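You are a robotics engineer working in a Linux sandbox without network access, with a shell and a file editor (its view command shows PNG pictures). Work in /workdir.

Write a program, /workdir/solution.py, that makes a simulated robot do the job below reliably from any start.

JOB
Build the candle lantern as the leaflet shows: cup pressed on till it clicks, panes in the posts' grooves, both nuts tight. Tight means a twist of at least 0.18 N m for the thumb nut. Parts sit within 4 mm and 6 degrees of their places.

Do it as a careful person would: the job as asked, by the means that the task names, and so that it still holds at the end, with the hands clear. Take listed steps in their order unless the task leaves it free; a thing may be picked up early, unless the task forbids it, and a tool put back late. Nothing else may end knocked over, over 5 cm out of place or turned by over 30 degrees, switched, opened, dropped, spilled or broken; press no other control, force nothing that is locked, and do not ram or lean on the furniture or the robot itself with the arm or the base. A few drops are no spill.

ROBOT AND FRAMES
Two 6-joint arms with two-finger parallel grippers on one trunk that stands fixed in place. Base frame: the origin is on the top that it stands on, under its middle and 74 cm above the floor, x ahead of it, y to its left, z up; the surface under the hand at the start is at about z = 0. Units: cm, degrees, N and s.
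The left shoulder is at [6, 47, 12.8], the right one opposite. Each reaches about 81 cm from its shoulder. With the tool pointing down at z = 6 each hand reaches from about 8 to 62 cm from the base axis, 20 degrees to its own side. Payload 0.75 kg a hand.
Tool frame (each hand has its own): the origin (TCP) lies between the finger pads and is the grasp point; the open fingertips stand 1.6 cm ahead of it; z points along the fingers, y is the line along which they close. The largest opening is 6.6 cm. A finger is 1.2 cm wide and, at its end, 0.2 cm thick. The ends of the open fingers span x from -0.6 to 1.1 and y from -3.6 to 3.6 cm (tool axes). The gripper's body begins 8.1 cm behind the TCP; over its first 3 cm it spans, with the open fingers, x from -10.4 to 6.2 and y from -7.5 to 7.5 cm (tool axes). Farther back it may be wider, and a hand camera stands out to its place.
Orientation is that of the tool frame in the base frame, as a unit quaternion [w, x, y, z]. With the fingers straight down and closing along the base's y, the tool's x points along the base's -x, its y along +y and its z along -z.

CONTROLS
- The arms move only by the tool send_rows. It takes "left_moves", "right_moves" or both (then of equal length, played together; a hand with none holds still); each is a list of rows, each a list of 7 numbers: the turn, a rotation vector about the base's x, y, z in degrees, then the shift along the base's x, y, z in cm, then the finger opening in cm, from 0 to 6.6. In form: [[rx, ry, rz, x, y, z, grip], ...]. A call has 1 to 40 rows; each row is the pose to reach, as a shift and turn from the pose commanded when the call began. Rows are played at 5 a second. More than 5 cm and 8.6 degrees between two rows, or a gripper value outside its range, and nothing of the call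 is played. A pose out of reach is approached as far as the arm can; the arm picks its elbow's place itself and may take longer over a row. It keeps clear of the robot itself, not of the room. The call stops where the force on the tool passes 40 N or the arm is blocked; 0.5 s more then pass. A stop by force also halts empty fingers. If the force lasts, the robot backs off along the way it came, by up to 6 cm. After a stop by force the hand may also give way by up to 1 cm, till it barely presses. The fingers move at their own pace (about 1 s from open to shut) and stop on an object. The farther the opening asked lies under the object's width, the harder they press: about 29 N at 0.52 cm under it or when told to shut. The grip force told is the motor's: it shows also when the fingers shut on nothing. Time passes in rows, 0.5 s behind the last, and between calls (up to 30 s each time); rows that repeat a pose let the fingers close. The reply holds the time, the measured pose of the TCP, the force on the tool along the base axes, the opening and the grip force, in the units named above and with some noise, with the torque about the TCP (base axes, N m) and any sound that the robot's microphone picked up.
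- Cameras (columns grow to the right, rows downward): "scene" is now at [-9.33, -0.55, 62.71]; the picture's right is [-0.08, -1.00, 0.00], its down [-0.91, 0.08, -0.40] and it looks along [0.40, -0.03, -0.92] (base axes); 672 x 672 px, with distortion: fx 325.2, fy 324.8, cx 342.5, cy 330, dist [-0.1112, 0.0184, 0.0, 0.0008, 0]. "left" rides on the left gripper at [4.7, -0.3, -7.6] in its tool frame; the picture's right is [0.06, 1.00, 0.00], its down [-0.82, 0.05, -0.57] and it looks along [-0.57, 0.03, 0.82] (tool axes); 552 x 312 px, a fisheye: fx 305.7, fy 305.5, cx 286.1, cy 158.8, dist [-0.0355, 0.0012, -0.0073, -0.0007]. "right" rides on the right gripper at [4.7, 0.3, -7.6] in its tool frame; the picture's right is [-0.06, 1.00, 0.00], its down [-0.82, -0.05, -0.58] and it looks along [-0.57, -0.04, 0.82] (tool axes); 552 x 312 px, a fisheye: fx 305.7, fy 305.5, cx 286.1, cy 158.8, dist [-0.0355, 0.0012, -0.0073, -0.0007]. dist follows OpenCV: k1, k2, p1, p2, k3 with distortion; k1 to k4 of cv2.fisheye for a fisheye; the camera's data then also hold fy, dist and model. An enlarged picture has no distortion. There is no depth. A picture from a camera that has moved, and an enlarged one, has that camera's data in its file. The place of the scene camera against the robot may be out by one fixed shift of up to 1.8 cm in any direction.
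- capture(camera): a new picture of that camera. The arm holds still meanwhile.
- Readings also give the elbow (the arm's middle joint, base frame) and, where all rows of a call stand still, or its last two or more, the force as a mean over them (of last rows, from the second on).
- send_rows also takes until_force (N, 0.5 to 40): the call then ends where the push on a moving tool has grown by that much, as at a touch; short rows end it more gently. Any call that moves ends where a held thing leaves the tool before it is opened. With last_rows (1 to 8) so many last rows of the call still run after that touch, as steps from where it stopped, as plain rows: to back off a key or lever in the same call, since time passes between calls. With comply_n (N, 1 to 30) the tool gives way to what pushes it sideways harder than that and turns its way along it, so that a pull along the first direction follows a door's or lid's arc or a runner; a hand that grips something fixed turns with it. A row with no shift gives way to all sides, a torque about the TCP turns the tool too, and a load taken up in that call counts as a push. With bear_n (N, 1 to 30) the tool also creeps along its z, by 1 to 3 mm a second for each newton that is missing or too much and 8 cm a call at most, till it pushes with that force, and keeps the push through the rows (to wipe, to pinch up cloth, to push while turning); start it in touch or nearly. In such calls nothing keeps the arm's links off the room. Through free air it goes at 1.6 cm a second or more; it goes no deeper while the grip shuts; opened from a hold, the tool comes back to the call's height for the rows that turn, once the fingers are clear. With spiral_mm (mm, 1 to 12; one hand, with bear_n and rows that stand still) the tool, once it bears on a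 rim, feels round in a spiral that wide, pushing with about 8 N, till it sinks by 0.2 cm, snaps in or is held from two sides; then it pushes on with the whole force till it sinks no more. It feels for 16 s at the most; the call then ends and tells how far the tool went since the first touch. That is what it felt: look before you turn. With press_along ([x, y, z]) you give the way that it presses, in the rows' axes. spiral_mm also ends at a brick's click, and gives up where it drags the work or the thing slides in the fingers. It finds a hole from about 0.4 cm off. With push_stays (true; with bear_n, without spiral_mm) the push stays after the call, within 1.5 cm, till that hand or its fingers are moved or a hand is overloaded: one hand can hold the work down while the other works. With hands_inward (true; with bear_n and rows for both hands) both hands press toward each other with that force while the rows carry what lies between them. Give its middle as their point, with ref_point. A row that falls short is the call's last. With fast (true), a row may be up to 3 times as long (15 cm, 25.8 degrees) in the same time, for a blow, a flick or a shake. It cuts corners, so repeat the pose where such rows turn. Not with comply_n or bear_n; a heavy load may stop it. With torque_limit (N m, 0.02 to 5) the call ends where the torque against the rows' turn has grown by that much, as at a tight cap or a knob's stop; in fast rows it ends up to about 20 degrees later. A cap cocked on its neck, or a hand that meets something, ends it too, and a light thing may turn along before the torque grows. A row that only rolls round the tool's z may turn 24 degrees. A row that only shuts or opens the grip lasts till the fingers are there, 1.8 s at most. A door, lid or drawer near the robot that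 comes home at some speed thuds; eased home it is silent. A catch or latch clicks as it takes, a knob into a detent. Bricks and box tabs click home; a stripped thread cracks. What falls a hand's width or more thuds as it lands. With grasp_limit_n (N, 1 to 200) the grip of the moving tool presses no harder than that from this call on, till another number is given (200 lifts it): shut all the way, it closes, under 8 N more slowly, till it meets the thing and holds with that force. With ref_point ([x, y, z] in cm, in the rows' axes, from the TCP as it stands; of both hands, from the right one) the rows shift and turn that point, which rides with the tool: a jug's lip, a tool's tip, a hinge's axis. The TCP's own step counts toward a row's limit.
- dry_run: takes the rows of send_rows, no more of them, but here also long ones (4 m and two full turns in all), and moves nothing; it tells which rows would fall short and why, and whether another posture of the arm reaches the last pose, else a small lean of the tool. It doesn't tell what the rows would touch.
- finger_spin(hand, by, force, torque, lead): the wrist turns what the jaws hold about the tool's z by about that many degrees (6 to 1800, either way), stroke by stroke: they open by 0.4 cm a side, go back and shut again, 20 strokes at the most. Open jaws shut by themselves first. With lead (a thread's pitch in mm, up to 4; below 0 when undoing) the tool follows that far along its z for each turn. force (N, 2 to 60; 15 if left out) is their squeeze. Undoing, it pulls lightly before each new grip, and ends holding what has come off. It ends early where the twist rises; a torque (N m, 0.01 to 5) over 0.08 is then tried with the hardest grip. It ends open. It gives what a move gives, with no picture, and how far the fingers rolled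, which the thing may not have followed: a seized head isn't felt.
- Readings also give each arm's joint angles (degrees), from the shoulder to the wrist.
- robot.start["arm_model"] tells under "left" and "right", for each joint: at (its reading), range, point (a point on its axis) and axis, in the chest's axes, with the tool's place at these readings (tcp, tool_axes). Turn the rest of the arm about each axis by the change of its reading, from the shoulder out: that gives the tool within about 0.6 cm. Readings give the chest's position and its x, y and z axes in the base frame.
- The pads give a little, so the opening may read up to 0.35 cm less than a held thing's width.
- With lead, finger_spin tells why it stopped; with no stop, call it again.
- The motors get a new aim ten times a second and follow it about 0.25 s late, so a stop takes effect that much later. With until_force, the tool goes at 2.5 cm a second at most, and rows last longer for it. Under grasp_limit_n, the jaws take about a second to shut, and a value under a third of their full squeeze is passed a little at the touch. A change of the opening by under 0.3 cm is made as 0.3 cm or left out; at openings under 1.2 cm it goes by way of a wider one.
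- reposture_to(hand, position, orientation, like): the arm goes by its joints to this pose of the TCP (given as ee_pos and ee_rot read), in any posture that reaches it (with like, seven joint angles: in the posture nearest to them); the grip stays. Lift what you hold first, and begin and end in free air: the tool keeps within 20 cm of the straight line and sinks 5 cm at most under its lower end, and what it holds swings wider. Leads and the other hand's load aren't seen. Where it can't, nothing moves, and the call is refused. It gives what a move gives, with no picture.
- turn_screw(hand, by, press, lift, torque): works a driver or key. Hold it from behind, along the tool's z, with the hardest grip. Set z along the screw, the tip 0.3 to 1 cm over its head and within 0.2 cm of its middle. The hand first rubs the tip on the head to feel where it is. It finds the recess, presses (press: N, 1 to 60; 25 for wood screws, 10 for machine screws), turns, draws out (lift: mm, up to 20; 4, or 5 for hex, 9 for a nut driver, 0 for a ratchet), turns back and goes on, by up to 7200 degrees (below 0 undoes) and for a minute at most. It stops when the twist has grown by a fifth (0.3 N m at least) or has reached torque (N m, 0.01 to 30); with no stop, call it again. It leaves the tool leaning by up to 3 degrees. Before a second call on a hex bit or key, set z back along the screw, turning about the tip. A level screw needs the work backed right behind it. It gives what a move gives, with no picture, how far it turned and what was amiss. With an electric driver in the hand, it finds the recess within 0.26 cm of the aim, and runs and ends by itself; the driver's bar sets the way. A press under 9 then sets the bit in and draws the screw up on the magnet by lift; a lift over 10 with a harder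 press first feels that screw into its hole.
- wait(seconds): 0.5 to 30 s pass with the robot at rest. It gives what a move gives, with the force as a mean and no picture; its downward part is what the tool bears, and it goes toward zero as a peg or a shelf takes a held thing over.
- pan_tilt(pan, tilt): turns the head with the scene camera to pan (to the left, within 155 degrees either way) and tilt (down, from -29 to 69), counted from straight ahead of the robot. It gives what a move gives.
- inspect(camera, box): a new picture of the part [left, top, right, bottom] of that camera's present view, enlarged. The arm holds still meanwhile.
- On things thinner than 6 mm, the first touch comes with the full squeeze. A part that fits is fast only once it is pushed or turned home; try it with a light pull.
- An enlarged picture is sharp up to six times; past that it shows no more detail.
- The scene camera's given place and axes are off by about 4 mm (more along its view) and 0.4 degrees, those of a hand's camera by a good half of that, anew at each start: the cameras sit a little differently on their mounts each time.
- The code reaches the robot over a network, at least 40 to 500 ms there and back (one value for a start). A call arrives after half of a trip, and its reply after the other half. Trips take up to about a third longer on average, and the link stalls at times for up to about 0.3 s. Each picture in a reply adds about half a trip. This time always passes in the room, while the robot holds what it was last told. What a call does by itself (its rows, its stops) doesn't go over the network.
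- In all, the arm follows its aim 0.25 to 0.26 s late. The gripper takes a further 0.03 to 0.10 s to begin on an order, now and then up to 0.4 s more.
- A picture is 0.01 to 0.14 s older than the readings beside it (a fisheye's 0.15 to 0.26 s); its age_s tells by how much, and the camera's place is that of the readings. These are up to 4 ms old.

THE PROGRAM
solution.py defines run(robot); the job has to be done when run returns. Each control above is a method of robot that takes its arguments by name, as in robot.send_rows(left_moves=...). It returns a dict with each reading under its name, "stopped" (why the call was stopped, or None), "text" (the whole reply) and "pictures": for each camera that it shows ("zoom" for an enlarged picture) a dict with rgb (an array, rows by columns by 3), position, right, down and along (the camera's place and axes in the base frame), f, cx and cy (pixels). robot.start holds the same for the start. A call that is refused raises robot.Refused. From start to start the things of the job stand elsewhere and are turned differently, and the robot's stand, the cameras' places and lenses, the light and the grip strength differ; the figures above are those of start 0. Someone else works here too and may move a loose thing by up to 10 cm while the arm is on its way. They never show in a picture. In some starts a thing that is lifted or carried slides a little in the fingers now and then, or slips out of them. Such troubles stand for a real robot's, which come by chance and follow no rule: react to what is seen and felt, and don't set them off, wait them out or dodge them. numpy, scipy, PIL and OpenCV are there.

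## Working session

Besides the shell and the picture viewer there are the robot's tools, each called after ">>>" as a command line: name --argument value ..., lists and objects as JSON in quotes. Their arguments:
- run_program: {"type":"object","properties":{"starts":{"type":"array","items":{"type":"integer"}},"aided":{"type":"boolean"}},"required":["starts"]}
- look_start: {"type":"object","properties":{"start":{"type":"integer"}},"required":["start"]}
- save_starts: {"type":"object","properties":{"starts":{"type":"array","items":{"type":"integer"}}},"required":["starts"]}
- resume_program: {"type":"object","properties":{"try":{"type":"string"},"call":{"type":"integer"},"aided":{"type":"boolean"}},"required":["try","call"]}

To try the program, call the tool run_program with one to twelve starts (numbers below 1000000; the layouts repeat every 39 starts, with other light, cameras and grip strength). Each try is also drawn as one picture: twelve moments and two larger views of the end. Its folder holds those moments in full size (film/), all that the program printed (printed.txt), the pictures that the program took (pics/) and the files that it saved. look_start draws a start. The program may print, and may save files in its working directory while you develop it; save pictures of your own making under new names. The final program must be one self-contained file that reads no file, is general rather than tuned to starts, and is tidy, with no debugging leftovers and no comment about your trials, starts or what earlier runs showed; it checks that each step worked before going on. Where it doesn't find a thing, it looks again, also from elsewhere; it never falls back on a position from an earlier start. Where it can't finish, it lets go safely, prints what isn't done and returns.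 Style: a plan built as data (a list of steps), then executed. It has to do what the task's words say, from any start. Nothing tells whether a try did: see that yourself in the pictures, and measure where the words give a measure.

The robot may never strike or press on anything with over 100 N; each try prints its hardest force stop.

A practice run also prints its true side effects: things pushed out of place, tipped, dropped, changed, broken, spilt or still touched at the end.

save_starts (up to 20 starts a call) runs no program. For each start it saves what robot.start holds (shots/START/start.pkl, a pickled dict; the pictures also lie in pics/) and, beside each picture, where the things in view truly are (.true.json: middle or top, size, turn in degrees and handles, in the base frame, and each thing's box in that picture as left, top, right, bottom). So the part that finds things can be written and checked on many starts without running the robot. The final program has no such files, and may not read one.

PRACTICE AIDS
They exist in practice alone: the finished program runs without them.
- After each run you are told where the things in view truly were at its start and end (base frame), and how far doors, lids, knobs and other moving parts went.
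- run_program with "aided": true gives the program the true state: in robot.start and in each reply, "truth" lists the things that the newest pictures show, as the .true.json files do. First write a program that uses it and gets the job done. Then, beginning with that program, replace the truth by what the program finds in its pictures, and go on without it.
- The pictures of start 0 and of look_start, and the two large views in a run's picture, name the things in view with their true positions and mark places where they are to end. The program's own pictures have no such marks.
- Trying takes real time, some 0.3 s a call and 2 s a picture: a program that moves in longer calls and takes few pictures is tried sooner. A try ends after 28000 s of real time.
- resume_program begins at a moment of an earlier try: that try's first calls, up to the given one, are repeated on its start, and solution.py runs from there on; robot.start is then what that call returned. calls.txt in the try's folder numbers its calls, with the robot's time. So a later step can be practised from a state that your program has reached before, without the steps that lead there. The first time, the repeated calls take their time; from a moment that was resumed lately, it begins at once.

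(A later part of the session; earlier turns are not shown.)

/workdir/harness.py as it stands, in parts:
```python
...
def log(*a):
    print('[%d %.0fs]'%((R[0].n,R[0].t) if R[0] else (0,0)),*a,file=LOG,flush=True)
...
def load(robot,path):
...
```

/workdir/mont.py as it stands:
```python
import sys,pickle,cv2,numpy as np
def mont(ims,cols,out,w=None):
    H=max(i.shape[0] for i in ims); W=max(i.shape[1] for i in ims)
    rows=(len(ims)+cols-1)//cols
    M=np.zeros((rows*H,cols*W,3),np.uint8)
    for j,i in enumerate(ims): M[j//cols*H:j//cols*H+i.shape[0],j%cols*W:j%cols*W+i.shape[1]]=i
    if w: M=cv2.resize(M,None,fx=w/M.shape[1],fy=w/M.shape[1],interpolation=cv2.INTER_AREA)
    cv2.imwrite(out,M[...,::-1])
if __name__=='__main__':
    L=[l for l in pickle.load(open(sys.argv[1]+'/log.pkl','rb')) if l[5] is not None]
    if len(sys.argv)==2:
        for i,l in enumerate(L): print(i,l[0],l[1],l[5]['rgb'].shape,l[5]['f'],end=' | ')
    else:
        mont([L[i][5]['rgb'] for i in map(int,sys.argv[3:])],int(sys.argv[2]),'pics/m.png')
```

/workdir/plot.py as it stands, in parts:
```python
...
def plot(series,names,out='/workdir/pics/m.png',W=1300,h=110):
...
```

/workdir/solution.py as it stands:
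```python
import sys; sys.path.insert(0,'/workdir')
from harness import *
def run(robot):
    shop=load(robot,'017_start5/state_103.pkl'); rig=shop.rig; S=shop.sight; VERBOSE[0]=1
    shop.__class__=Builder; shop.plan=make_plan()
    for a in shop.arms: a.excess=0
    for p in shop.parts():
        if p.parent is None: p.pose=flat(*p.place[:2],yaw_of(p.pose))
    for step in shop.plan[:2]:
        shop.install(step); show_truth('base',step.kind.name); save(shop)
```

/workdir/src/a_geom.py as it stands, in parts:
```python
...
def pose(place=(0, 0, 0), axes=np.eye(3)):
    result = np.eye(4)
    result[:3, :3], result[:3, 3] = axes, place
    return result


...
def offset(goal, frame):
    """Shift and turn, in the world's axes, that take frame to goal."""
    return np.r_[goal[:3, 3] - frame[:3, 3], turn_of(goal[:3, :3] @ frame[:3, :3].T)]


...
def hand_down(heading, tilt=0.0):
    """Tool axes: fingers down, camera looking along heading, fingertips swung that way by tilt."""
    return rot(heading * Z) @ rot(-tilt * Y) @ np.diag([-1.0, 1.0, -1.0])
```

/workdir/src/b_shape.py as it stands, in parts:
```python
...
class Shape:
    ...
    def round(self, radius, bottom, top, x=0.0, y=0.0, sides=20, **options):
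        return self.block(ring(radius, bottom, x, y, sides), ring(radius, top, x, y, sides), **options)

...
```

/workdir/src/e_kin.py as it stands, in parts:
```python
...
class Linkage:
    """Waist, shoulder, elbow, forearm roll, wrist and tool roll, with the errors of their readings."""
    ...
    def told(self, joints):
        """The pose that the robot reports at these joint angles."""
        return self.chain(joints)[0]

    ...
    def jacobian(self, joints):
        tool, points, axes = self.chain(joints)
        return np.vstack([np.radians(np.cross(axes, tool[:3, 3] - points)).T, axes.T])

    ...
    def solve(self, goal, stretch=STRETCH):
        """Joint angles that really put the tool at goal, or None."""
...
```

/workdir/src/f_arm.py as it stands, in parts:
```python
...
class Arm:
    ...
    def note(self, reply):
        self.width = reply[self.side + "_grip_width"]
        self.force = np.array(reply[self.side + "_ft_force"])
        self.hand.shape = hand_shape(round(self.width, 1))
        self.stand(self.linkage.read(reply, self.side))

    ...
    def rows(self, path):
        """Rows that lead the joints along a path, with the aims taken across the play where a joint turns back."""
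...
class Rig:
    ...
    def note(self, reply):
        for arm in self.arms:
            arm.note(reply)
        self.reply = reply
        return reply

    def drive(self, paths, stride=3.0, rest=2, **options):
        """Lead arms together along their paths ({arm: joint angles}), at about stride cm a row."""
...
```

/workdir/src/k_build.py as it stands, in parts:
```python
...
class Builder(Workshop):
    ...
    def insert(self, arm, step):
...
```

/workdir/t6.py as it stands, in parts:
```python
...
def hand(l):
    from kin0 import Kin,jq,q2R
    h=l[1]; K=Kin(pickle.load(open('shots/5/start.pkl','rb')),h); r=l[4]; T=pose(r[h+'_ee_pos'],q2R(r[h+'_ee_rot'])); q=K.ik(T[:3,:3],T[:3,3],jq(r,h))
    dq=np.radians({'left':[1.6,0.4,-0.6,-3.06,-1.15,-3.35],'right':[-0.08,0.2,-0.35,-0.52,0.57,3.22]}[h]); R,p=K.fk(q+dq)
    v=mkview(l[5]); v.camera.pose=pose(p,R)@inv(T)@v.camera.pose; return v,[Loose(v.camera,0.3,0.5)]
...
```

```bash
cd /workdir && cat runs/019_start5/log.txt | cut -c1-200
```

```text
[103 0s] WAY cup right 1.1820184393501156
[105 178s] look r OK cup 0.72/144 | hand [-0.    0.    0.02  0.09 -0.03  0.02] | cup [ 0.03 -0.02 -0.   -0.    0.    0.  ] 0.2s
[107 179s] look r OK cup 0.71/160 | hand [-0.    0.    0.04  0.07 -0.04  0.02] | cup [ 0.01 -0.01 -0.   -0.    0.   -0.  ] 0.2s
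[109 182s]    nudge [-0.02 -0.02 -0.4 ] gone [-0.   -0.06 -0.42] miss [-0.02  0.02 -0.32] [-0.06  0.26  0.19] F [-0.5  0.9  4.3]
[110 183s]    nudge [-0.01  0.01 -0.32] gone [-0.    0.07 -0.24] miss [-0.02 -0.05 -0.08] [-0.09  0.25  0.18] F [0.  0.6 4.9]
[111 184s]    nudge [-0.01 -0.03 -0.12] gone [-0.   -0.03 -0.22] miss [-0.02 -0.02  0.14] [-0.17  0.32 -0.3 ] F [0.1 1.  4.3]
[116 192s] look r OK cup 0.73/215 base 0.88/392 | hand [ 0.02  0.07  0.08 -0.01  0.09  0.09] | cup [ 0.05  0.09 -0.08  0.92 -0.27  0.01] | base [ 0.01 -0.   -0.    0.    0.   -0.  ] 0.5s
[118 195s]    nudge [-0.11 -0.01 -0.21] gone [-0.06 -0.03 -0.37] miss [-0.12  0.01  0.16] [0.06 0.1  0.11] F [2.2 4.5 0.9]
[120 195s] look r OK cup 0.73/218 base 0.88/392 | hand [ 0.   -0.03  0.01 -0.04  0.05  0.03] | cup [ 0.    0.   -0.   -0.01 -0.    0.  ] | base [ 0.    0.   -0.    0.    0.    0.01] 0.5s
[121 197s]    nudge [-0.09  0.05 -0.15] gone [-0.04  0.09 -0.06] miss [-0.11  0.   -0.7 ] [0.07 0.27 0.08] F [-0.4 -3.2  1.5]
[122 198s]    nudge [-0.06  0.   -0.15] gone [-0.17  0.11 -0.09] miss [ 0.06 -0.11 -0.61] [-0.06  0.28 -0.01] F [0.  0.1 2.3]
[123 200s]    nudge [ 0.04 -0.06 -0.15] gone [ 0.01 -0.03 -0.06] miss [ 0.05 -0.08 -0.55] [ 0.04  0.28 -0.01] F [1.5 5.5 3.2]
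[124 201s]    nudge [ 0.03 -0.05 -0.15] gone [-0.  0. -0.] miss [ 0.06 -0.08 -0.55] [-0.03  0.22 -0.  ] F [ 2.2 11.8  6.2]
[125 202s]    nudge [ 0.03 -0.05 -0.15] gone [-0. -0. -0.] miss [ 0.06 -0.08 -0.55] [-0.06  0.22 -0.02] F [ 2.6 12.1  6.1]
[126 203s]    nudge [ 0.03 -0.05 -0.15] gone [0.   0.01 0.  ] miss [ 0.06 -0.09 -0.55] [-0.16  0.23 -0.08] F [ 2.  11.4  5.4]
[127 204s]    nudge [ 0.03 -0.05 -0.15] gone [ 0.   -0.01 -0.  ] miss [ 0.05 -0.08 -0.54] [-0.27  0.31 -0.17] F [ 1.8 12.1  7.4]
[128 205s]    nudge [ 0.03 -0.05 -0.15] gone [ 0.  0. -0.] miss [ 0.05 -0.09 -0.54] [-0.59  0.36 -0.24] F [ 1.4 12.1  8.3]
[129 207s]    nudge [ 0.03 -0.05 -0.15] gone [ 0. -0.  0.] miss [ 0.05 -0.09 -0.54] [-0.36  0.24 -0.17] F [ -5.7 -14.1   8.5]
[130 208s]    nudge [ 0.03 -0.05 -0.15] gone [0.   0.01 0.  ] miss [ 0.05 -0.1  -0.54] [-0.48  0.25 -0.17] F [ 0.3  6.2 15.2]
[130 208s] entry 0.7 0.5442823013348579 [-0.05  0.1   0.79  0.48 -0.25  0.17]
[133 209s] look r OK cup 0.72/218 base 0.88/385 | hand [-0.   -0.   -0.01 -0.03  0.05  0.02] | cup [ 0.    0.    0.    0.02 -0.    0.  ] | base [ 0. -0.  0.  0. -0.  0.] 0.5s
[134 211s]    nudge [ 0.04 -0.02 -0.15] gone [-0.03  0.13 -0.08] miss [ 0.1  -0.16 -0.75] [ 0.09 -0.01 -0.1 ] F [0.6 0.7 2.8]
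[135 212s]    nudge [ 0.06 -0.1  -0.15] gone [-0.04 -0.12 -0.13] miss [ 0.14 -0.04 -0.62] [ 0.29 -0.04 -0.11] F [ 3.1 10.7  0.5]
[136 213s]    nudge [ 0.08 -0.03 -0.15] gone [ 0.03 -0.01 -0.07] miss [ 0.11 -0.03 -0.54] [ 0.12 -0.02 -0.1 ] F [ 3.2 12.4  5.9]
[137 215s]    nudge [ 0.07 -0.02 -0.15] gone [-0.01  0.   -0.  ] miss [ 0.12 -0.03 -0.54] [ 0.1  -0.15 -0.18] F [-1.  -3.2  7. ]
[138 216s]    nudge [ 0.07 -0.02 -0.15] gone [ 0.01 -0.   -0.  ] miss [ 0.11 -0.03 -0.54] [ 0.1  -0.15 -0.18] F [-1.7 -4.9  6.8]
[139 217s]    nudge [ 0.06 -0.02 -0.15] gone [0. 0. 0.] miss [ 0.11 -0.03 -0.54] [ 0.1  -0.14 -0.33] F [-2.7 -6.3  7.8]
[140 218s]    nudge [ 0.06 -0.02 -0.15] gone [0.01 0.01 0.  ] miss [ 0.1  -0.04 -0.54] [ 0.09 -0.01 -0.1 ] F [ 0.6  3.  13.9]
[140 218s] entry 0.7 0.5438001184166161 [-0.1   0.04  0.79 -0.09  0.01  0.1 ]
[142 221s]    nudge [ 0.02 -0.08 -0.4 ] gone [ 0.06 -0.11 -0.4 ] miss [-0.02 -0.02 -0.31] [-0.39  0.05 -0.1 ] F [ 4.1 18.3 -0.7]
[143 222s]    nudge [-0.01 -0.01 -0.31] gone [ 0.01 -0.01 -0.3 ] miss [-0.04 -0.02 -0.01] [-0.56  0.13 -0.1 ] F [ 0.6 -0.3 -1.3]
[145 222s] look r OK cup 0.73/215 base 0.88/392 | hand [ 0.01  0.   -0.01 -0.01  0.02  0.01] | cup [-0.   -0.    0.   -0.03  0.02  0.  ] | base [-0.    0.    0.    0.    0.    0.01] 0.6s
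[146 224s]    nudge [-0.09  0.03 -0.15] gone [-0.12  0.11 -0.14] miss [-0.02 -0.06 -0.82] [-0.63  0.18 -0.1 ] F [1.9 6.4 1.4]
[147 225s]    nudge [-0.01 -0.04 -0.15] gone [-0.01  0.    0.  ] miss [-0.01 -0.06 -0.82] [-0.63  0.18 -0.11] F [-2.3 -7.2 -1.9]
[148 226s]    nudge [-0.01 -0.04 -0.15] gone [-0.06 -0.02  0.17] miss [ 0.05 -0.04 -0.99] [-0.43 -0.06 -0.09] F [ -4.7 -14.6  -1.9]
[149 227s]    nudge [ 0.03 -0.03 -0.15] gone [-0.01 -0.06 -0.38] miss [ 0.06  0.02 -0.61] [-0.06 -0.12 -0.1 ] F [-3.7 -9.1 -0.8]
[150 228s]    nudge [ 0.04  0.01 -0.15] gone [-0.   -0.01 -0.02] miss [ 0.07  0.03 -0.59] [-0.01 -0.18 -0.1 ] F [-1.7 -3.6  1.5]
[151 230s]    nudge [ 0.04  0.02 -0.15] gone [ 0.06 -0.03 -0.08] miss [ 0.01  0.06 -0.51] [ 0.02 -0.2  -0.1 ] F [-1.2 -0.8  5.8]
[152 231s]    nudge [ 0.    0.04 -0.15] gone [0. 0. 0.] miss [ 0.01  0.06 -0.51] [ 0.02 -0.2  -0.1 ] F [-0.9 -2.7  7.8]
[152 231s] entry 0.7 0.5118638524343884 [-0.09 -0.04  0.76 -0.02  0.2   0.1 ]
[154 233s]    nudge [-0.04  0.03 -0.24] gone [ 0.01 -0.   -0.47] miss [-0.07  0.05  0.23] [0.1  0.21 0.07] F [1.3 5.5 2.6]
[156 233s] look r OK cup 0.74/218 base 0.87/393 | hand [-0.    0.02  0.    0.02  0.02  0.01] | cup [-0.    0.   -0.   -0.01  0.01  0.  ] | base [ 0. -0. -0.  0.  0. -0.] 0.6s
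[157 235s]    nudge [ 0.02  0.03 -0.15] gone [-0.02  0.04 -0.13] miss [ 0.05  0.02 -0.56] [0.1  0.18 0.05] F [-0.4 -3.   1. ]
[158 236s]    nudge [ 0.03  0.01 -0.15] gone [ 0.03  0.05 -0.06] miss [ 0.01 -0.04 -0.5 ] [-0.01  0.27  0.04] F [-0.4 -0.1  1.7]
[159 238s]    nudge [ 0.01 -0.02 -0.15] gone [-0.    0.   -0.01] miss [ 0.01 -0.04 -0.49] [-0.01  0.27  0.04] F [-0.6 -1.1  1.5]
[160 239s]    nudge [ 0.01 -0.02 -0.15] gone [ 0.01  0.07 -0.18] miss [ 0.   -0.11 -0.31] [-0.29  0.3   0.04] F [1.3 5.5 2.2]
[161 240s]    nudge [ 0.   -0.06 -0.15] gone [-0.01 -0.06 -0.11] miss [ 0.01 -0.05 -0.2 ] [-0.16  0.29  0.04] F [ 2.5 11.9  0.8]
[162 241s]    nudge [ 0.01 -0.03 -0.15] gone [-0.02 -0.05 -0.27] miss [0.03 0.   0.07] [-0.28  0.29  0.03] F [ 2.7 11.   1.3]
[162 241s] entry 0.7 -0.07017205910502167 [ 0.05 -0.02  0.18  0.28 -0.29 -0.03]
[163 242s]    nudge [-0.03  0.01 -0.2 ] gone [ 0.01 -0.05 -0.09] miss [-0.06  0.07 -0.69] [-0.11  0.29  0.03] F [ -4.  -13.1  -1. ]
[164 243s]    nudge [-0.04  0.04 -0.2 ] gone [ 0.01  0.01 -0.01] miss [-0.07  0.06 -0.68] [-0.09  0.28  0.03] F [-1.2 -7.7  3.3]
[165 245s]    nudge [-0.04  0.04 -0.2 ] gone [-0.    0.04  0.  ] miss [-0.07  0.02 -0.68] [-0.11  0.28  0.19] F [ -3.4 -11.5   2.8]
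[166 246s]    nudge [-0.04  0.01 -0.2 ] gone [ 0.    0.04 -0.  ] miss [-0.08 -0.02 -0.68] [-0.36  0.4   0.04] F [-1.4 -8.3  7.1]
[167 247s]    nudge [-0.05 -0.01 -0.2 ] gone [0.01 0.04 0.01] miss [-0.09 -0.06 -0.69] [-0.17  0.37  0.04] F [-1.9 -9.3  7.1]
[168 248s]    nudge [-0.05 -0.04 -0.2 ] gone [-0.    0.03 -0.02] miss [-0.08 -0.09 -0.67] [-0.77  0.34  0.02] F [ 0.  -5.6  9.5]
[169 249s]    nudge [-0.05 -0.05 -0.2 ] gone [-0.01  0.01 -0.01] miss [-0.07 -0.1  -0.66] [-0.5   0.16 -0.06] F [ -2.5 -14.3   7.6]
[170 250s]    nudge [-0.04 -0.06 -0.2 ] gone [-0.  0.  0.] miss [-0.07 -0.11 -0.66] [-0.34  0.14 -0.06] F [ -3.7 -12.5   9.3]
[171 252s]    nudge [-0.04 -0.06 -0.2 ] gone [ 0.  0. -0.] miss [-0.07 -0.11 -0.66] [-0.34  0.14 -0.13] F [ 2.7  5.5 11.8]
[172 253s]    nudge [-0.04 -0.06 -0.2 ] gone [-0.01  0.01 -0.  ] miss [-0.07 -0.11 -0.66] [-0.62  0.17  0.2 ] F [ 2.6  4.1 12. ]
[173 254s]    nudge [-0.04 -0.07 -0.2 ] gone [ 0.01 -0.   -0.01] miss [-0.07 -0.11 -0.65] [-0.65  0.18  0.2 ] F [ -2.4 -11.9  14.6]
[174 255s]    nudge [-0.04 -0.07 -0.2 ] gone [-0. -0. -0.] miss [-0.07 -0.11 -0.65] [-0.45  0.09  0.04] F [-0.8 -3.1 18.4]
[175 256s]    nudge [-0.04 -0.07 -0.2 ] gone [-0.  0. -0.] miss [-0.07 -0.11 -0.65] [-0.45  0.08  0.02] F [ 3.8  5.8 19.5]
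[176 257s]    nudge [-0.04 -0.07 -0.2 ] gone [-0.01  0.   -0.  ] miss [-0.06 -0.11 -0.65] [-1.03  0.27  0.02] F [ 4.   8.5 16.4]
[177 259s] EXTRA ['heard: snap']
[177 259s]    nudge [-0.04 -0.07 -0.2 ] gone [ 0.03 -0.05 -0.13] miss [-0.09 -0.06 -0.52] [-0.55  0.39  0.01] F [ -2.  -12.3  19. ]
[178 260s]    nudge [-0.05 -0.03 -0.2 ] gone [ 0.   -0.01 -0.01] miss [-0.09 -0.05 -0.51] [-0.23  0.22  0.02] F [ -2.4 -11.9  20.4]
[179 261s]    nudge [-0.05 -0.03 -0.2 ] gone [ 0.01  0.02 -0.12] miss [-0.09 -0.08 -0.39] [-0.33  0.15  0.03] F [ 1.1 -1.3 24.4]
[180 262s]    nudge [-0.06 -0.05 -0.2 ] gone [ 0.    0.02 -0.12] miss [-0.1  -0.1  -0.27] [-0.86  0.42  0.01] F [ 4.   8.2 25.7]
[181 263s]    nudge [-0.06 -0.06 -0.2 ] gone [-0.   -0.01 -0.01] miss [-0.09 -0.08 -0.26] [-0.63  0.17  0.03] F [ -2.4 -12.6  21.1]
[182 264s]    nudge [-0.06 -0.05 -0.2 ] gone [-0.01 -0.02 -0.01] miss [-0.08 -0.06 -0.25] [ 0.02 -0.06  0.03] F [ -3.  -12.9  22.3]
[183 266s]    nudge [-0.05 -0.04 -0.2 ] gone [-0.01  0.03 -0.26] miss [-0.07 -0.09  0.01] [-0.33 -0.02  0.18] F [ 5.3  9.7 27.6]
[183 266s] seated -0.6108997657465979 [ 0.07  0.09 -0.61  0.33  0.02 -0.18]
[187 270s] look r OK cup 0.44/114 base 0.86/377 | hand [ 0.   -0.02  0.02 -0.04  0.01 -0.  ] | cup [ 0.    0.1  -0.01 -1.56  1.62  0.05] | base [-0.1  -0.11 -0.    0.   -0.    0.2 ] 0.6s
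[187 270s] DONE cup [ 0.07  0.19 -0.63 -1.23  1.64 -0.13]
[187 270s]    truth lantern base [21.2, 4.2, 9.5] -150.0 0 [0.0, 19.0]
[187 270s]    truth candle cup [21.2, 4.2, 3.9] 75.0 0 [2.2, 5.6]
[187 270s] SAVED 
[187 270s] WAY candle right 1.2020520806407666
[189 273s] look r OK candle 0.79/47 | hand [-0.    0.   -0.03  0.   -0.01 -0.  ] | candle [-0.01 -0.08  0.   -0.    0.    0.  ] 0.1s
[191 276s]    nudge [ 0.07 -0.1  -0.07] gone [ 0.1  -0.07 -0.  ] miss [-0.01 -0.07 -0.09] [ 0.02 -0.09 -0.12] F [0.4 0.3 3.3]
[192 276s] look r OK candle 0.82/66 | hand [-0.    0.   -0.05 -0.   -0.03 -0.  ] | candle [ 0.01 -0.02  0.    0.    0.    0.  ] 0.2s
[194 280s]    nudge [ 0.06  0.07 -0.4 ] gone [ 0.09  0.13 -0.51] miss [ 0.01 -0.02 -0.31] [-0.22  0.15  0.15] F [0.1 0.7 5.1]
[195 281s]    nudge [ 0.01 -0.01 -0.31] gone [-0.   -0.05 -0.29] miss [ 0.01  0.03 -0.02] [-0.22  0.16  0.15] F [0.2 0.1 3.4]
[200 287s] look r OK candle 0.67/85 base 0.87/391 cup 0.44/75 | hand [-0.03  0.02  0.05  0.   -0.03 -0.06] | candle [ 0.01  0.04  0.   -0.09 -0.32 -0.01] | base [-0.04  0.   -0.    0.    0.   -0.02] 0
[202 290s]    nudge [-0.07 -0.01 -0.24] gone [-0.14  0.04 -0.02] miss [ 0.02 -0.06 -0.22] [-0.08 -0.2   0.33] F [-0.2 -0.7  0.5]
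[203 291s]    nudge [ 0.01 -0.04 -0.22] gone [ 0.01  0.02 -0.13] miss [ 0.01 -0.09 -0.09] [-0.12 -0.19 -0.06] F [1.9 5.4 1.2]
[204 292s]    nudge [ 0.01 -0.05 -0.12] gone [ 0.01  0.03 -0.6 ] miss [ 0.   -0.11  0.51] [-0.24 -0.18 -0.07] F [ 4.8 14.1  1.6]
[206 292s] look r OK candle 0.70/84 base 0.87/394 cup 0.43/84 | hand [ 0.   -0.02  0.   -0.04 -0.03 -0.02] | candle [ 0.   -0.    0.    0.05 -0.06 -0.  ] | base [-0.    0.   -0.    0.    0.    0.01] 0
[207 294s]    nudge [ 0.01 -0.03 -0.15] gone [ 0.   -0.03 -0.22] miss [ 0.01 -0.02 -0.22] [-0.11 -0.1  -0.06] F [ 2.9 14.   1.2]
[208 296s]    nudge [ 0.01 -0.01 -0.15] gone [ 0.02 -0.08 -0.17] miss [-0.01  0.06 -0.05] [-0.05 -0.12 -0.06] F [ 4.2 15.8  1.5]
[208 296s] entry 2.0 0.047757497807471516 [ 0.01 -0.06  1.6   0.05  0.12  0.06]
[209 297s]    nudge [-0.    0.04 -0.8 ] gone [ 0.06  0.1  -0.75] miss [-0.07 -0.04 -0.35] [-0.26 -0.07 -0.06] F [-1.5 -3.7  1.3]
[210 298s]    nudge [-0.04 -0.02 -0.35] gone [-0.04 -0.13 -0.21] miss [-0.02  0.09 -0.14] [ 0.08 -0.12 -0.01] F [-1.6 -3.3  2.2]
[211 299s]    nudge [-0.01  0.06 -0.14] gone [ 0.05  0.16 -0.46] miss [-0.07 -0.07  0.32] [ 0.05 -0.12 -0.01] F [2.1 5.5 3.5]
[212 300s]    nudge [-0.04 -0.04 -0.2 ] gone [-0.07 -0.07 -0.11] miss [ 0.   -0.   -0.67] [ 0.15 -0.21 -0.02] F [ 4.3 11.2  2.1]
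[213 301s]    nudge [ 0.  -0.  -0.2] gone [ 0.01  0.01 -0.  ] miss [-0.01 -0.01 -0.67] [-0.12 -0.1  -0.  ] F [ 4.1 12.3  8.8]
[214 303s]    nudge [-0.01 -0.   -0.2 ] gone [ 0.02  0.03 -0.  ] miss [-0.03 -0.04 -0.67] [-0.34 -0.   -0.01] F [ -2.7 -13.7   1.8]
[215 304s]    nudge [-0.02 -0.02 -0.2 ] gone [-0. -0.  0.] miss [-0.03 -0.04 -0.67] [-0.33 -0.01 -0.01] F [-1.7 -8.3  5.5]
[216 305s]    nudge [-0.02 -0.02 -0.2 ] gone [-0.    0.04 -0.  ] miss [-0.02 -0.08 -0.66] [-0.81  0.06  0.08] F [ 4.1  9.3 11.3]
[216 305s] seated 0.06303394321879952 [ 0.02  0.08  0.06  0.81 -0.06 -0.08]
[220 308s] look r OK candle 0.72/75 base 0.89/432 cup 0.45/74 | hand [ 0.01  0.    0.01  0.01 -0.04 -0.02] | candle [ 0.02 -0.02  0.04 -0.23 -0.21 -0.02] | base [-0. -0. -0.  0.  0. -0.] 0.5s
[220 308s] DONE candle [ 0.04  0.06  0.1   0.58 -0.27 -0.11]
[220 308s]    truth lantern base [21.1, 4.2, 9.5] -150.0 0 [0.0, 19.0]
[220 308s]    truth beeswax candle [21.2, 4.2, 7.1] -164.0 0 [3.6, 10.6]
[220 308s]    truth candle cup [21.1, 4.2, 3.9] 75.0 0 [2.2, 5.6]
[220 308s] SAVED 
```

```bash
cd /workdir && for r in 007 008 009 010; do echo "== $r"; cat runs/${r}_start5/solution.py; done; cat t7.py t8.py; cat plot.py
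```

```text
== 007
import sys; sys.path.insert(0,'/workdir')
from dev import *
def run(robot):
    LOG=[]; rng=np.random.default_rng(0)
    for side,places in(('right',[(18,-6,26,70),(30,-30,22,20)]),('left',[(25,5,24,-30)])):
        K=Linkage(robot.start,side); st=robot.start
        S=dict(q=K.read(st,side)); S['c']=S['q'].copy()
        print(K.lengths,K.bend,offset(K.told(np.array(st[side+'_joint angles'])[K.used]*K.signs),quaternion_pose(st[side+'_ee_pos'],st[side+'_ee_rot'])))
        def send(cs,tag,**kw):
            a=K.told(S['c']); rows=[np.r_[offset(K.told(c),a)[[3,4,5,0,1,2]],6.6].tolist() for c in cs]
            r=robot.send_rows(**{side+'_moves':rows},**kw); S['c']=cs[-1].copy(); S['q']=K.read(r,side)
            LOG.append((side,tag,r['t'],S['c'].copy(),S['q'].copy(),r[side+'_ft_force'],r[side+'_moment'])); return r
        for x,y,z,h in places:
            g=K.solve(pose((x,y,z),hand_down(h))); c0=S['c'].copy()
            send([c0+(g-c0)*k/20 for k in range(1,21)],'big')
            for k in range(5): send([g],'hold')
            send([g]*20,'hold')
            # triangle wave on all joints
            for way in (1,-1,1):
                for k in range(10 if way<0 else 6): send([S['c']+0.3*way*np.array([1,1,-1,1,1,1])],'tri')
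                for k in range(2): send([S['c']]*5,'hold')
            # slow ramps
            for way in (-1,1):
                c0=S['c'].copy(); send([c0+0.3*way*k*np.array([1,1,-1,1,1,1]) for k in range(1,11)],'ramp'); send([S['c']]*5,'hold')
    pickle.dump(LOG,open('log.pkl','wb'))
== 008
import sys; sys.path.insert(0,'/workdir')
from dev import *
def run(robot):
    rig=Rig(robot); rng=np.random.default_rng(0)
    def settle(arm,goal,boost,n=8):
        errs=[]; g=arm.linkage.solve(goal); tip=pose((0,0,10))
        for k in range(n):
            e=offset(goal@tip,arm.hand.pose@tip); errs.append(e[:3])
            if length(e[:2])<0.03 and abs(e[2])<0.08: break
            before=arm.joints; want=g-before
            if k: arm.aim=arm.aim  # noqa
            rig.drive({arm:[g+(boost*np.sign(want)*arm.PLAY*stuck if k else 0)]})
            stuck=(np.abs(want)>0.05)&((arm.joints-before)*np.sign(want)<0.3*np.abs(want))&(np.sign(g-arm.joints)==np.sign(want))
        return np.array(errs)
    for arm,places in((rig.right,[(18,-6,25,30),(20,-8,18,120),(38,-25,22,0)]),(rig.left,[(22,12,22,-30)])):
        for x,y,z,h in places:
            g=pose((x,y,z),hand_down(h))
            rig.drive({arm:[arm.linkage.solve(g)]})
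            for boost in(0,0.5):
                for k in range(3):
                    g2=shifted(g,np.r_[rng.normal(0,0.3,2),0]); E=settle(arm,g2,boost)
                    print(arm.side[0],x,boost,'xy',length(E[:,:2]),'z',E[-1,2].round(2))
                    out=[]
                    for d in(0.4,0.8,1.2):
                        g3=shifted(g2,-d*Z); rig.drive({arm:arm.line(g3)}); out.append(offset(arm.hand.pose@pose((0,0,10)),g3@pose((0,0,10)))[:3])
                    print('      down',*out)
        rig.drive({arm:[np.array([0,-20,80,0,120,0.])]})
    r=robot.inspect(camera='right',box=[100,0,450,60]); r=robot.inspect(camera='right',box=[100,250,450,312]); robot.capture(camera='right'); robot.capture(camera='scene')
    print(rig.reply['text'])
== 009
import sys; sys.path.insert(0,'/workdir')
from dev import *
def run(robot):
    rig=Rig(robot); arm=rig.right; L=[]
    g=pose((18,-6,25),hand_down(30))
    rig.drive({rig.left:[np.array([0,-20,80,0,120,0.])]})
    rig.drive({arm:[arm.linkage.solve(g)]})
    def seq(tag,row,n,k=1):
        for i in range(n):
            r=rig.note(robot.send_rows(right_moves=[[*(np.array(row)*(j+1)/k).tolist(),6.6] for j in range(k)]))
            L.append((tag,row,offset(arm.hand.pose,g),arm.joints,r['right_ft_force'],r['right_moment']))
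    seq('z',[0,0,0,0,0,-0.1],30)
    seq('x',[0,0,0,0.04,0,0],30)
    seq('y',[0,0,0,0,0.04,0],30)
    seq('rx',[0.05,0,0,0,0,0],30)
    seq('h',[0,0,0,0,0,0],10)
    seq('Z',[0,0,0,0,0,-0.5],8,3)
    pickle.dump(L,open('log.pkl','wb'))
== 010
import sys; sys.path.insert(0,'/workdir')
from dev import *
def run(robot):
    rig=Rig(robot); tip=pose((0,0,10)); P=Arm.PLAY.copy()
    rig.drive({rig.left:[np.array([0,-20,80,0,120,0.])]})
    for arm,(x,y,z,h) in((rig.right,(18,-6,25,30)),(rig.right,(18,-8,19,120)),(rig.left,(22,12,19,-30))):
        if arm is rig.left: rig.drive({rig.right:[np.array([0,-20,80,0,120,0.])]})
        g0=pose((x,y,z),hand_down(h))
        for name,dz,gain,play,n in(('full',0.15,1,1,1),('tr1',0.15,1,1,1),('tr.6',0.15,0.6,1,1),('tr.6 noplay',0.15,0.6,0,1),('tr.6 .3',0.3,0.6,1,2),('tr.6 .3 noplay',0.3,0.6,0,2),('tr.7 flat',0.0,0.7,1,1),('tr.7 flat np',0.0,0.7,0,1),('tr.7 flat half',0.0,0.7,0.5,1)):
            arm.PLAY=P
            rig.drive({arm:[arm.linkage.solve(shifted(g0,[0.2,0.2,2]))]}); rig.drive({arm:[arm.linkage.solve(shifted(g0,[0.2,0.2,1]))]}); g=shifted(g0,1*Z); E=[]
            arm.PLAY=P*play
            for k in range(12):
                e=offset(g@tip,arm.hand.pose@tip); g=shifted(g,-dz*Z)
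                t=g if name=='full' else shifted(arm.hand.pose,e[:3]*gain*[1,1,0.5]-dz*Z)
                q=arm.linkage.solve(t); rig.drive({arm:list(np.linspace(arm.joints,q,n+1)[1:])})
                E.append(offset(arm.hand.pose@tip,g@tip))
            E=np.array(E)
            print(arm.side[0],z,name.ljust(16),'rms',np.sqrt((E[3:]**2).mean(0)),length(E[:,:2]))
from t6 import *
def nut(r=1.29,z0=0.4,ir=0.32): 
    s=Shape().round(r,z0,1.6,sides=12); return s.loop(ring(ir,1.6,sides=12))
def strap(L=9.7,w=1.1,t=0.25,xf=5.3,x0=5.4,bw=0.9,hr=0.4,x1=5.4,z1=4.2,x2=4.1,z2=6.3,x3=1.6,z3=7.55):
    s=Shape()
    pts=np.array([(x0,t),(x1,z1),(x2,z2),(x3,z3)]); pts=np.r_[pts,pts[::-1]*[-1,1]]
    for k in(-1,1):
        s.box((L-xf)/2,w,0,t,k*(L+xf)/2,weights=(.5,0,1)); s.loop(ring(hr,t,k*8.5,sides=12))
    for a,b in zip(pts,pts[1:]):
        n=unit(b-a)[::-1]*[1,-1]*0.125; q=np.array([a-n,a+n,b+n,b-n])
        s.block(np.insert(q,1,-bw,1),np.insert(q,1,bw,1),weights=(1,0,1))
    return s
def candle(r=1.04,z0=0.3,h=5.9,r2=0.72,h2=6.2): return Shape().round(r,z0,h).block(ring(r,h),ring(r2,h2),weights=(0,0,.5))
def grack(a=5.3,b=10.0,h=2.6): return Shape().box(a,b,0,h,weights=(.3,.5,1))
def pane(w=4.15,t=0.15,h=12.9,z=2.2): return Shape().box(w,t,z,h,solid=False,weights=(0,1,1))
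do(nut,[hand(L5[27]),S(10)],[flat(24.4,-13.4,17)])
do(strap,[hand(L6[-5]),scene(L6[-2][5]),S(12)],[flat(29.8,-45.3,-92)],show=2)
do(candle,[hand(L5[31]),scene(L6[-1][5]),hand(L6[-3])],[flat(14,-1.1)])
G=[flat(40.5,y,0,0.5)@pose(axes=rot([a,0,0])) for y,a in((-24.5,-1),(-29.5,-1),(-34.5,1),(-39.5,-1))]
items=[]
for v,lo in [S(7),hand(L5[21])]:
    o=[Body('p',pane(),T) for T in G]; m=[Body('r',grack(),flat(40.5,-32))]
    lo=lo+[Loose(b,0.05,[1,.3,.3]) for b in o]
    Fit([v],o,lo).search(); items.append((v,m,o,lo)); print([offset(b.pose,T) for b,T in zip(o,G)],offset(v.camera.pose,lo[0].first))
    r=rectify(v,flat(40.5,-32,90,3.0),12.5,12.5,20); ims.append(r)
parfit(grack,dflt(grack),items,6)
ims+=[cv2.resize(overlay(v,m+o),(500,500)) for v,m,o,lo in items]
mont(ims,4,'pics/m.png')
from parfit import *
from t2 import dflt
from kin0 import q2R
def fingers(xa=0.8,xb=-0.08,z=1.6,yi=3.3,yo=3.35,fx=-0.167,nx=0.17,ny=0.35,fy=0.0,op=6.6):
    s=Shape()
    for k in(-1,1):
        m=np.array([1,k,1]); d=(op-6.6)/2*Y
        a=np.array([xa,yi,z])+d; b=np.array([xb,yi,z])+d; c=np.array([xa,yo,z])+d
        for p,q,w in((a,b,2),(b,b+4*np.array([fx,fy,-1]),1),(c,c+2.5*np.array([nx,ny,-1]),1),(a,c,2)):
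            s.line(p*m,q*m,-Z,weight=w)
    return s
items=[]
for i in range(39):
    s=pickle.load(open(f'shots/{i}/start.pkl','rb'))
    for h in('left','right'):
        v=mkview(s['pictures'][h]); T=pose(s[h+'_ee_pos'],q2R(s[h+'_ee_rot'])); b=Body('f',fingers(),T)
        if i<3: print((inv(T)@v.camera.pose)[:3].ravel(),v.lens.focal,v.lens.centre,v.lens.dist)
        lo=[Loose(v.camera,0.2,0.25)]; Fit([v],[b],lo).search(); items.append((v,[b],[],lo))
p=dflt(fingers); parfit(fingers,p,items,7,free=[k for k in p if k not in('op','yi','fy','yo','nx')])
E=np.array([(inv(inv(m[0].pose)@lo[0].first)@np.eye(4))[:3,3]*0+m[0].pose[:3,:3].T@(v.camera.place-lo[0].first[:3,3]) for v,m,_,lo in items]); print(E.mean(0),E.std(0))
mont([overlay(v,m,k=2,gamma=0.5)[100:450,150:1000] for v,m,_,_ in items[:4]],2,'pics/m2.png')
import numpy as np,cv2
def plot(series,names,out='/workdir/pics/m.png',W=1300,h=110):
    im=np.full((h*len(series),W,3),255,np.uint8)
    for i,(s,n) in enumerate(zip(series,names)):
        s=np.asarray(s,float); lo,hi=s.min(),s.max()+1e-9
        p=np.c_[np.linspace(10,W-10,len(s)),i*h+h-8-(s-lo)/(hi-lo)*(h-16)].astype(np.int32)
        cv2.polylines(im,[p],False,(200,0,0),1,cv2.LINE_AA)
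        for q in p: cv2.circle(im,tuple(int(a) for a in q),2,(0,0,200),-1)
        cv2.putText(im,'%s %.2f..%.2f'%(n,lo,hi),(5,i*h+14),0,0.45,(0,0,0)); im[i*h]=180
    cv2.imwrite(out,im)
```

```bash
cd /workdir && cat > t12.py <<'EOF'
from dev import *
from plot import plot
L=pickle.load(open('runs/009_start5/log.pkl','rb'))
st=pickle.load(open('shots/5/start.pkl','rb')); K=Linkage(st,'right')
Q=np.array([l[3] for l in L]); 
def tau(q,F,M):
    J=K.jacobian(q); return (np.degrees(J[:3])/100).T@np.array(F)+J[3:].T@np.array(M)
T=np.array([tau(l[3],l[4],l[5]) for l in L])
kp=np.array([43,265,227,10,37,10.])
A=Q-np.degrees(T/kp)
P=np.array([offset(K.told(a),K.told(A[0])) for a in A])
print(T[-18:-8].std(0),np.array([l[4] for l in L])[-18:-8].std(0),np.array([l[5] for l in L])[-18:-8].std(0))
plot([*T.T,*Q.T],['tau%d'%k for k in range(6)]+['q%d'%k for k in range(6)],h=90)
EOF
python t12.py
```

```text
[0.15 0.22 0.18 0.07 0.06 0.02] [0.26 0.45 0.51] [0.03 0.02 0.02]
```

View /workdir/pics/m.png

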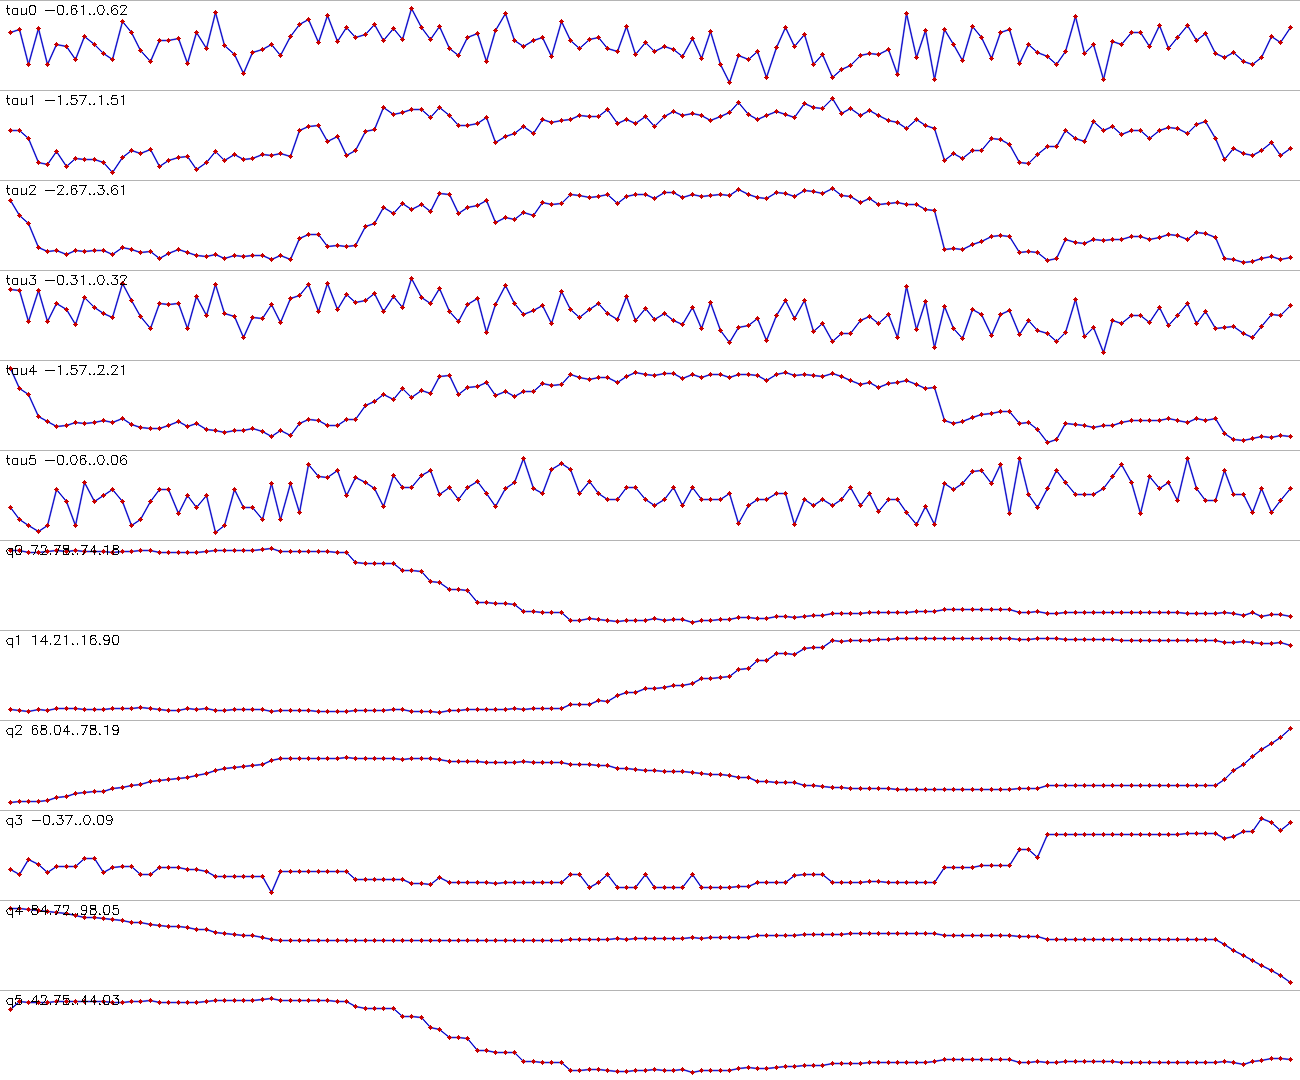

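```bash
cd /workdir && cat > solution.py <<'EOF'
import sys; sys.path.insert(0,'/workdir')
from harness import *
def run(robot):
    shop=load(robot,'016_start5/state_35.pkl'); rig=shop.rig; arm=rig.right; robot=rig.robot; arm.excess=0
    g=pose((46,-47,24),hand_down(0)); rig.drive({arm:[arm.linkage.solve(g)]})
    def seq(tag,rows,n):
        out=[]
        for i in range(n):
            p=arm.hand.pose; q=arm.joints
            rig.note(robot.send_rows(right_moves=[[*r,6.6] for r in rows+rows[-1:]*2]))
            out.append(offset(arm.hand.pose,p))
        out=np.array(out); log(tag,'\n dy',np.round(out[:,1],3).tolist(),'\n rz',np.round(out[:,5],2).tolist(),'\n dx',out[:,0],'dz',out[:,2])
    seq('pre',[[0,0,0,0,0.3,0]],3)
    seq('plain .04',[[0,0,0,0,0.04,0]],10)
    seq('dither .04',[[0,0,0,0,0.04,0],[0,0,1.3,0,0.04,0],[0,0,0,0,0.04,0]],10)
    seq('dither2 .04',[[0,0,0.8,0,0.04,0],[0,0,0,0,0.04,0]],10)
    for d in(0.12,0.15,0.19,0.23,0.27,0.35): seq('plain %s'%d,[[0,0,0,0,d,0]],7)
    for d in(0.2,0.45,0.7,1.0): seq('roll %s'%d,[[0,0,d,0,0,0]],8)
EOF
```

```text
(no output)
```

>>> resume_program --try "016_start5" --call 35

```text
start 5: the program ran to its end; ended at 203 s after 108 calls; force stops 0; side effects: none; picture: runs/020_start5/film.png
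truly, at the start (base frame, cm): lantern base middle [31.1, -0.7, 9.5], turned -163.0 degrees; beeswax candle middle [14.0, -1.1, 3.5], turned 154.0 degrees; corner post middle [42.5, 30.4, 8.5], turned -90.0 degrees; glass pane middle [40.5, -24.4, 7.0], turned 0.0 degrees; corner post middle [42.5, 24.8, 8.5], turned 0.0 degrees; glass pane middle [40.5, -29.4, 7.0], turned 0.0 degrees; corner post middle [42.5, 19.2, 8.5], turned -90.0 degrees; glass pane middle [40.5, -34.6, 7.0], turned 0.0 degrees; corner post middle [42.5, 13.6, 8.5], turned 180.0 degrees; glass pane middle [40.5, -39.4, 7.0], turned 0.0 degrees; top frame middle [13.7, 26.9, 0.8], turned -157.0 degrees; copper hood middle [24.9, -26.6, 2.8], turned 123.0 degrees; strap handle middle [29.8, -45.3, 3.8], turned -92.0 degrees; candle cup middle [12.7, -19.2, 1.7], turned 74.0 degrees; thumb nut middle [24.4, -13.4, 0.8], turned 17.0 degrees; thumb nut middle [43.1, -49.9, 0.8], turned 27.0 degrees
truly, at the end (base frame, cm): lantern base middle [31.1, -0.7, 9.5], turned -163.0 degrees; beeswax candle middle [14.0, -1.1, 3.5], turned 154.0 degrees; corner post middle [42.5, 30.4, 8.5], turned -90.0 degrees; glass pane middle [40.5, -24.4, 7.0], turned 0.0 degrees; corner post middle [42.5, 24.8, 8.5], turned 0.0 degrees; glass pane middle [40.5, -29.4, 7.0], turned 0.0 degrees; corner post middle [42.5, 19.2, 8.5], turned -90.0 degrees; glass pane middle [40.5, -34.6, 7.0], turned 0.0 degrees; corner post middle [42.5, 13.6, 8.5], turned 180.0 degrees; glass pane middle [40.5, -39.4, 7.0], turned 0.0 degrees; top frame middle [13.7, 26.9, 0.8], turned -157.0 degrees; copper hood middle [24.9, -26.6, 2.8], turned 123.0 degrees; strap handle middle [29.8, -45.3, 3.8], turned -92.0 degrees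; candle cup middle [12.7, -19.2, 1.7], turned 74.0 degrees; thumb nut middle [24.4, -13.4, 0.8], turned 17.0 degrees; thumb nut middle [43.1, -49.9, 0.8], turned 27.0 degrees
```

```bash
cd /workdir && cat runs/020_start5/log.txt | cut -c1-200
```

```text
[39 76s] pre 
 dy [0.188, 0.289, 0.27] 
 rz [0.14, 0.1, -0.0] 
 dx [ 0.06 -0.01  0.03] dz [ 0.02  0.01 -0.01]
[49 87s] plain .04 
 dy [0.089, 0.01, 0.09, 0.0, 0.06, 0.0, 0.061, 0.099, 0.011, 0.0] 
 rz [0.0, 0.0, 0.0, -0.0, -0.0, 0.0, -0.02, 0.01, 0.0, -0.0] 
 dx [-0.    0.01  0.03  0.01 -0.01  0.01  0.03 -0.01  0.01  0.01] dz [ 0.03  0.01 -0.   -0.   -0.01  0.   -0.    0.01 -0.   -0.  ]
[59 103s] dither .04 
 dy [0.07, 0.08, 0.02, 0.01, 0.07, 0.001, 0.001, 0.099, 0.04, 0.08] 
 rz [-0.0, 0.23, -0.11, 0.11, -0.11, 0.0, 0.1, -0.11, -0.11, 0.23] 
 dx [ 0.   -0.02  0.02  0.02 -0.    0.    0.01  0.01  0.01  0.01] dz [ 0.01 -0.1   0.02  0.01  0.02 -0.01 -0.01 -0.02  0.02 -0.01]
[69 116s] dither2 .04 
 dy [0.02, 0.069, 0.05, 0.011, -0.001, 0.099, 0.0, 0.06, 0.139, 0.01] 
 rz [0.1, -0.1, -0.0, 0.1, -0.34, 0.12, 0.23, -0.0, -0.45, 0.11] 
 dx [-0.   -0.01 -0.02  0.   -0.    0.01  0.    0.01 -0.01  0.01] dz [ 0.    0.01 -0.02 -0.01  0.    0.02 -0.   -0.    0.01 -0.  ]
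[76 125s] plain 0.12 
 dy [0.11, 0.089, 0.081, 0.159, 0.061, 0.179, 0.06] 
 rz [0.0, 0.0, -0.01, 0.0, -0.0, 0.01, -0.0] 
 dx [ 0.01 -0.01 -0.01  0.02 -0.01 -0.03  0.01] dz [-0.01  0.01  0.01 -0.03  0.01  0.   -0.02]
[83 133s] plain 0.15 
 dy [0.18, 0.189, 0.1, 0.198, 0.1, 0.16, 0.08] 
 rz [0.01, -0.0, -0.01, 0.01, -0.01, -0.01, 0.0] 
 dx [ 0.01 -0.02 -0.   -0.   -0.03 -0.    0.03] dz [-0.01  0.    0.03  0.    0.   -0.01 -0.  ]
[90 141s] plain 0.19 
 dy [0.169, 0.199, 0.26, 0.218, 0.19, 0.229, 0.151] 
 rz [0.01, 0.01, -0.0, 0.0, -0.01, -0.01, 0.0] 
 dx [-0.01 -0.03 -0.01 -0.03  0.05 -0.02  0.05] dz [ 0.    0.    0.    0.   -0.    0.01 -0.02]
[97 149s] plain 0.23 
 dy [0.179, 0.219, 0.23, 0.189, 0.23, 0.23, 0.188] 
 rz [0.01, 0.0, 0.0, -0.0, -0.01, 0.0, 0.01] 
 dx [-0.03 -0.02  0.02 -0.02 -0.03  0.04 -0.02] dz [ 0.02  0.   -0.02  0.   -0.01 -0.02  0.01]
[104 157s] plain 0.27 
 dy [0.28, 0.299, 0.301, 0.278, 0.269, 0.29, 0.3] 
 rz [-0.0, 0.0, -0.01, 0.01, -0.01, 0.0, -0.0] 
 dx [-0.03 -0.04  0.04 -0.02  0.06 -0.05  0.07] dz [-0.02  0.01 -0.01  0.01  0.03  0.   -0.02]
[111 166s] plain 0.35 
 dy [0.279, 0.34, 0.459, 0.369, 0.3, 0.259, 0.369] 
 rz [-0.0, -0.01, -0.0, 0.0, -0.0, 0.01, 0.0] 
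 dx [-0.05  0.04  0.04 -0.07  0.07 -0.02 -0.03] dz [ 0.   -0.03  0.03 -0.03  0.08 -0.01  0.  ]
[119 175s] roll 0.2 
 dy [0.01, -0.019, 0.09, 0.01, 0.08, -0.048, 0.001, 0.019] 
 rz [0.0, 0.21, 0.12, 0.0, 0.36, 0.32, -0.0, 0.37] 
 dx [ 0.01  0.01 -0.03  0.03  0.04  0.01  0.01  0.  ] dz [ 0.01 -0.    0.   -0.01  0.01  0.   -0.   -0.  ]
[127 184s] roll 0.45 
 dy [0.021, 0.01, -0.04, 0.03, 0.011, 0.021, -0.051, 0.02] 
 rz [0.45, 0.47, 0.22, 0.81, 0.46, 0.55, 0.14, 0.45] 
 dx [-0.01  0.    0.02  0.   -0.01 -0.    0.02 -0.  ] dz [-0.01 -0.01 -0.   -0.01 -0.   -0.01 -0.   -0.01]
[135 194s] roll 0.7 
 dy [0.002, 0.02, 0.021, -0.05, 0.011, 0.021, 0.011, 0.021] 
 rz [0.91, 0.47, 1.04, 0.23, 0.92, 0.92, 0.46, 0.92] 
 dx [ 0.02  0.    0.    0.01  0.   -0.01 -0.   -0.  ] dz [-0.04 -0.01 -0.01  0.   -0.01  0.   -0.   -0.  ]
[143 203s] roll 1.0 
 dy [-0.049, 0.021, 0.01, 0.021, -0.038, 0.021, -0.05, 0.011] 
 rz [0.92, 0.92, 0.82, 1.29, 1.03, 1.03, 0.81, 0.84] 
 dx [ 0.02 -0.01 -0.01 -0.    0.02 -0.    0.01 -0.01] dz [ 0.01  0.   -0.01 -0.    0.01 -0.    0.   -0.01]
```

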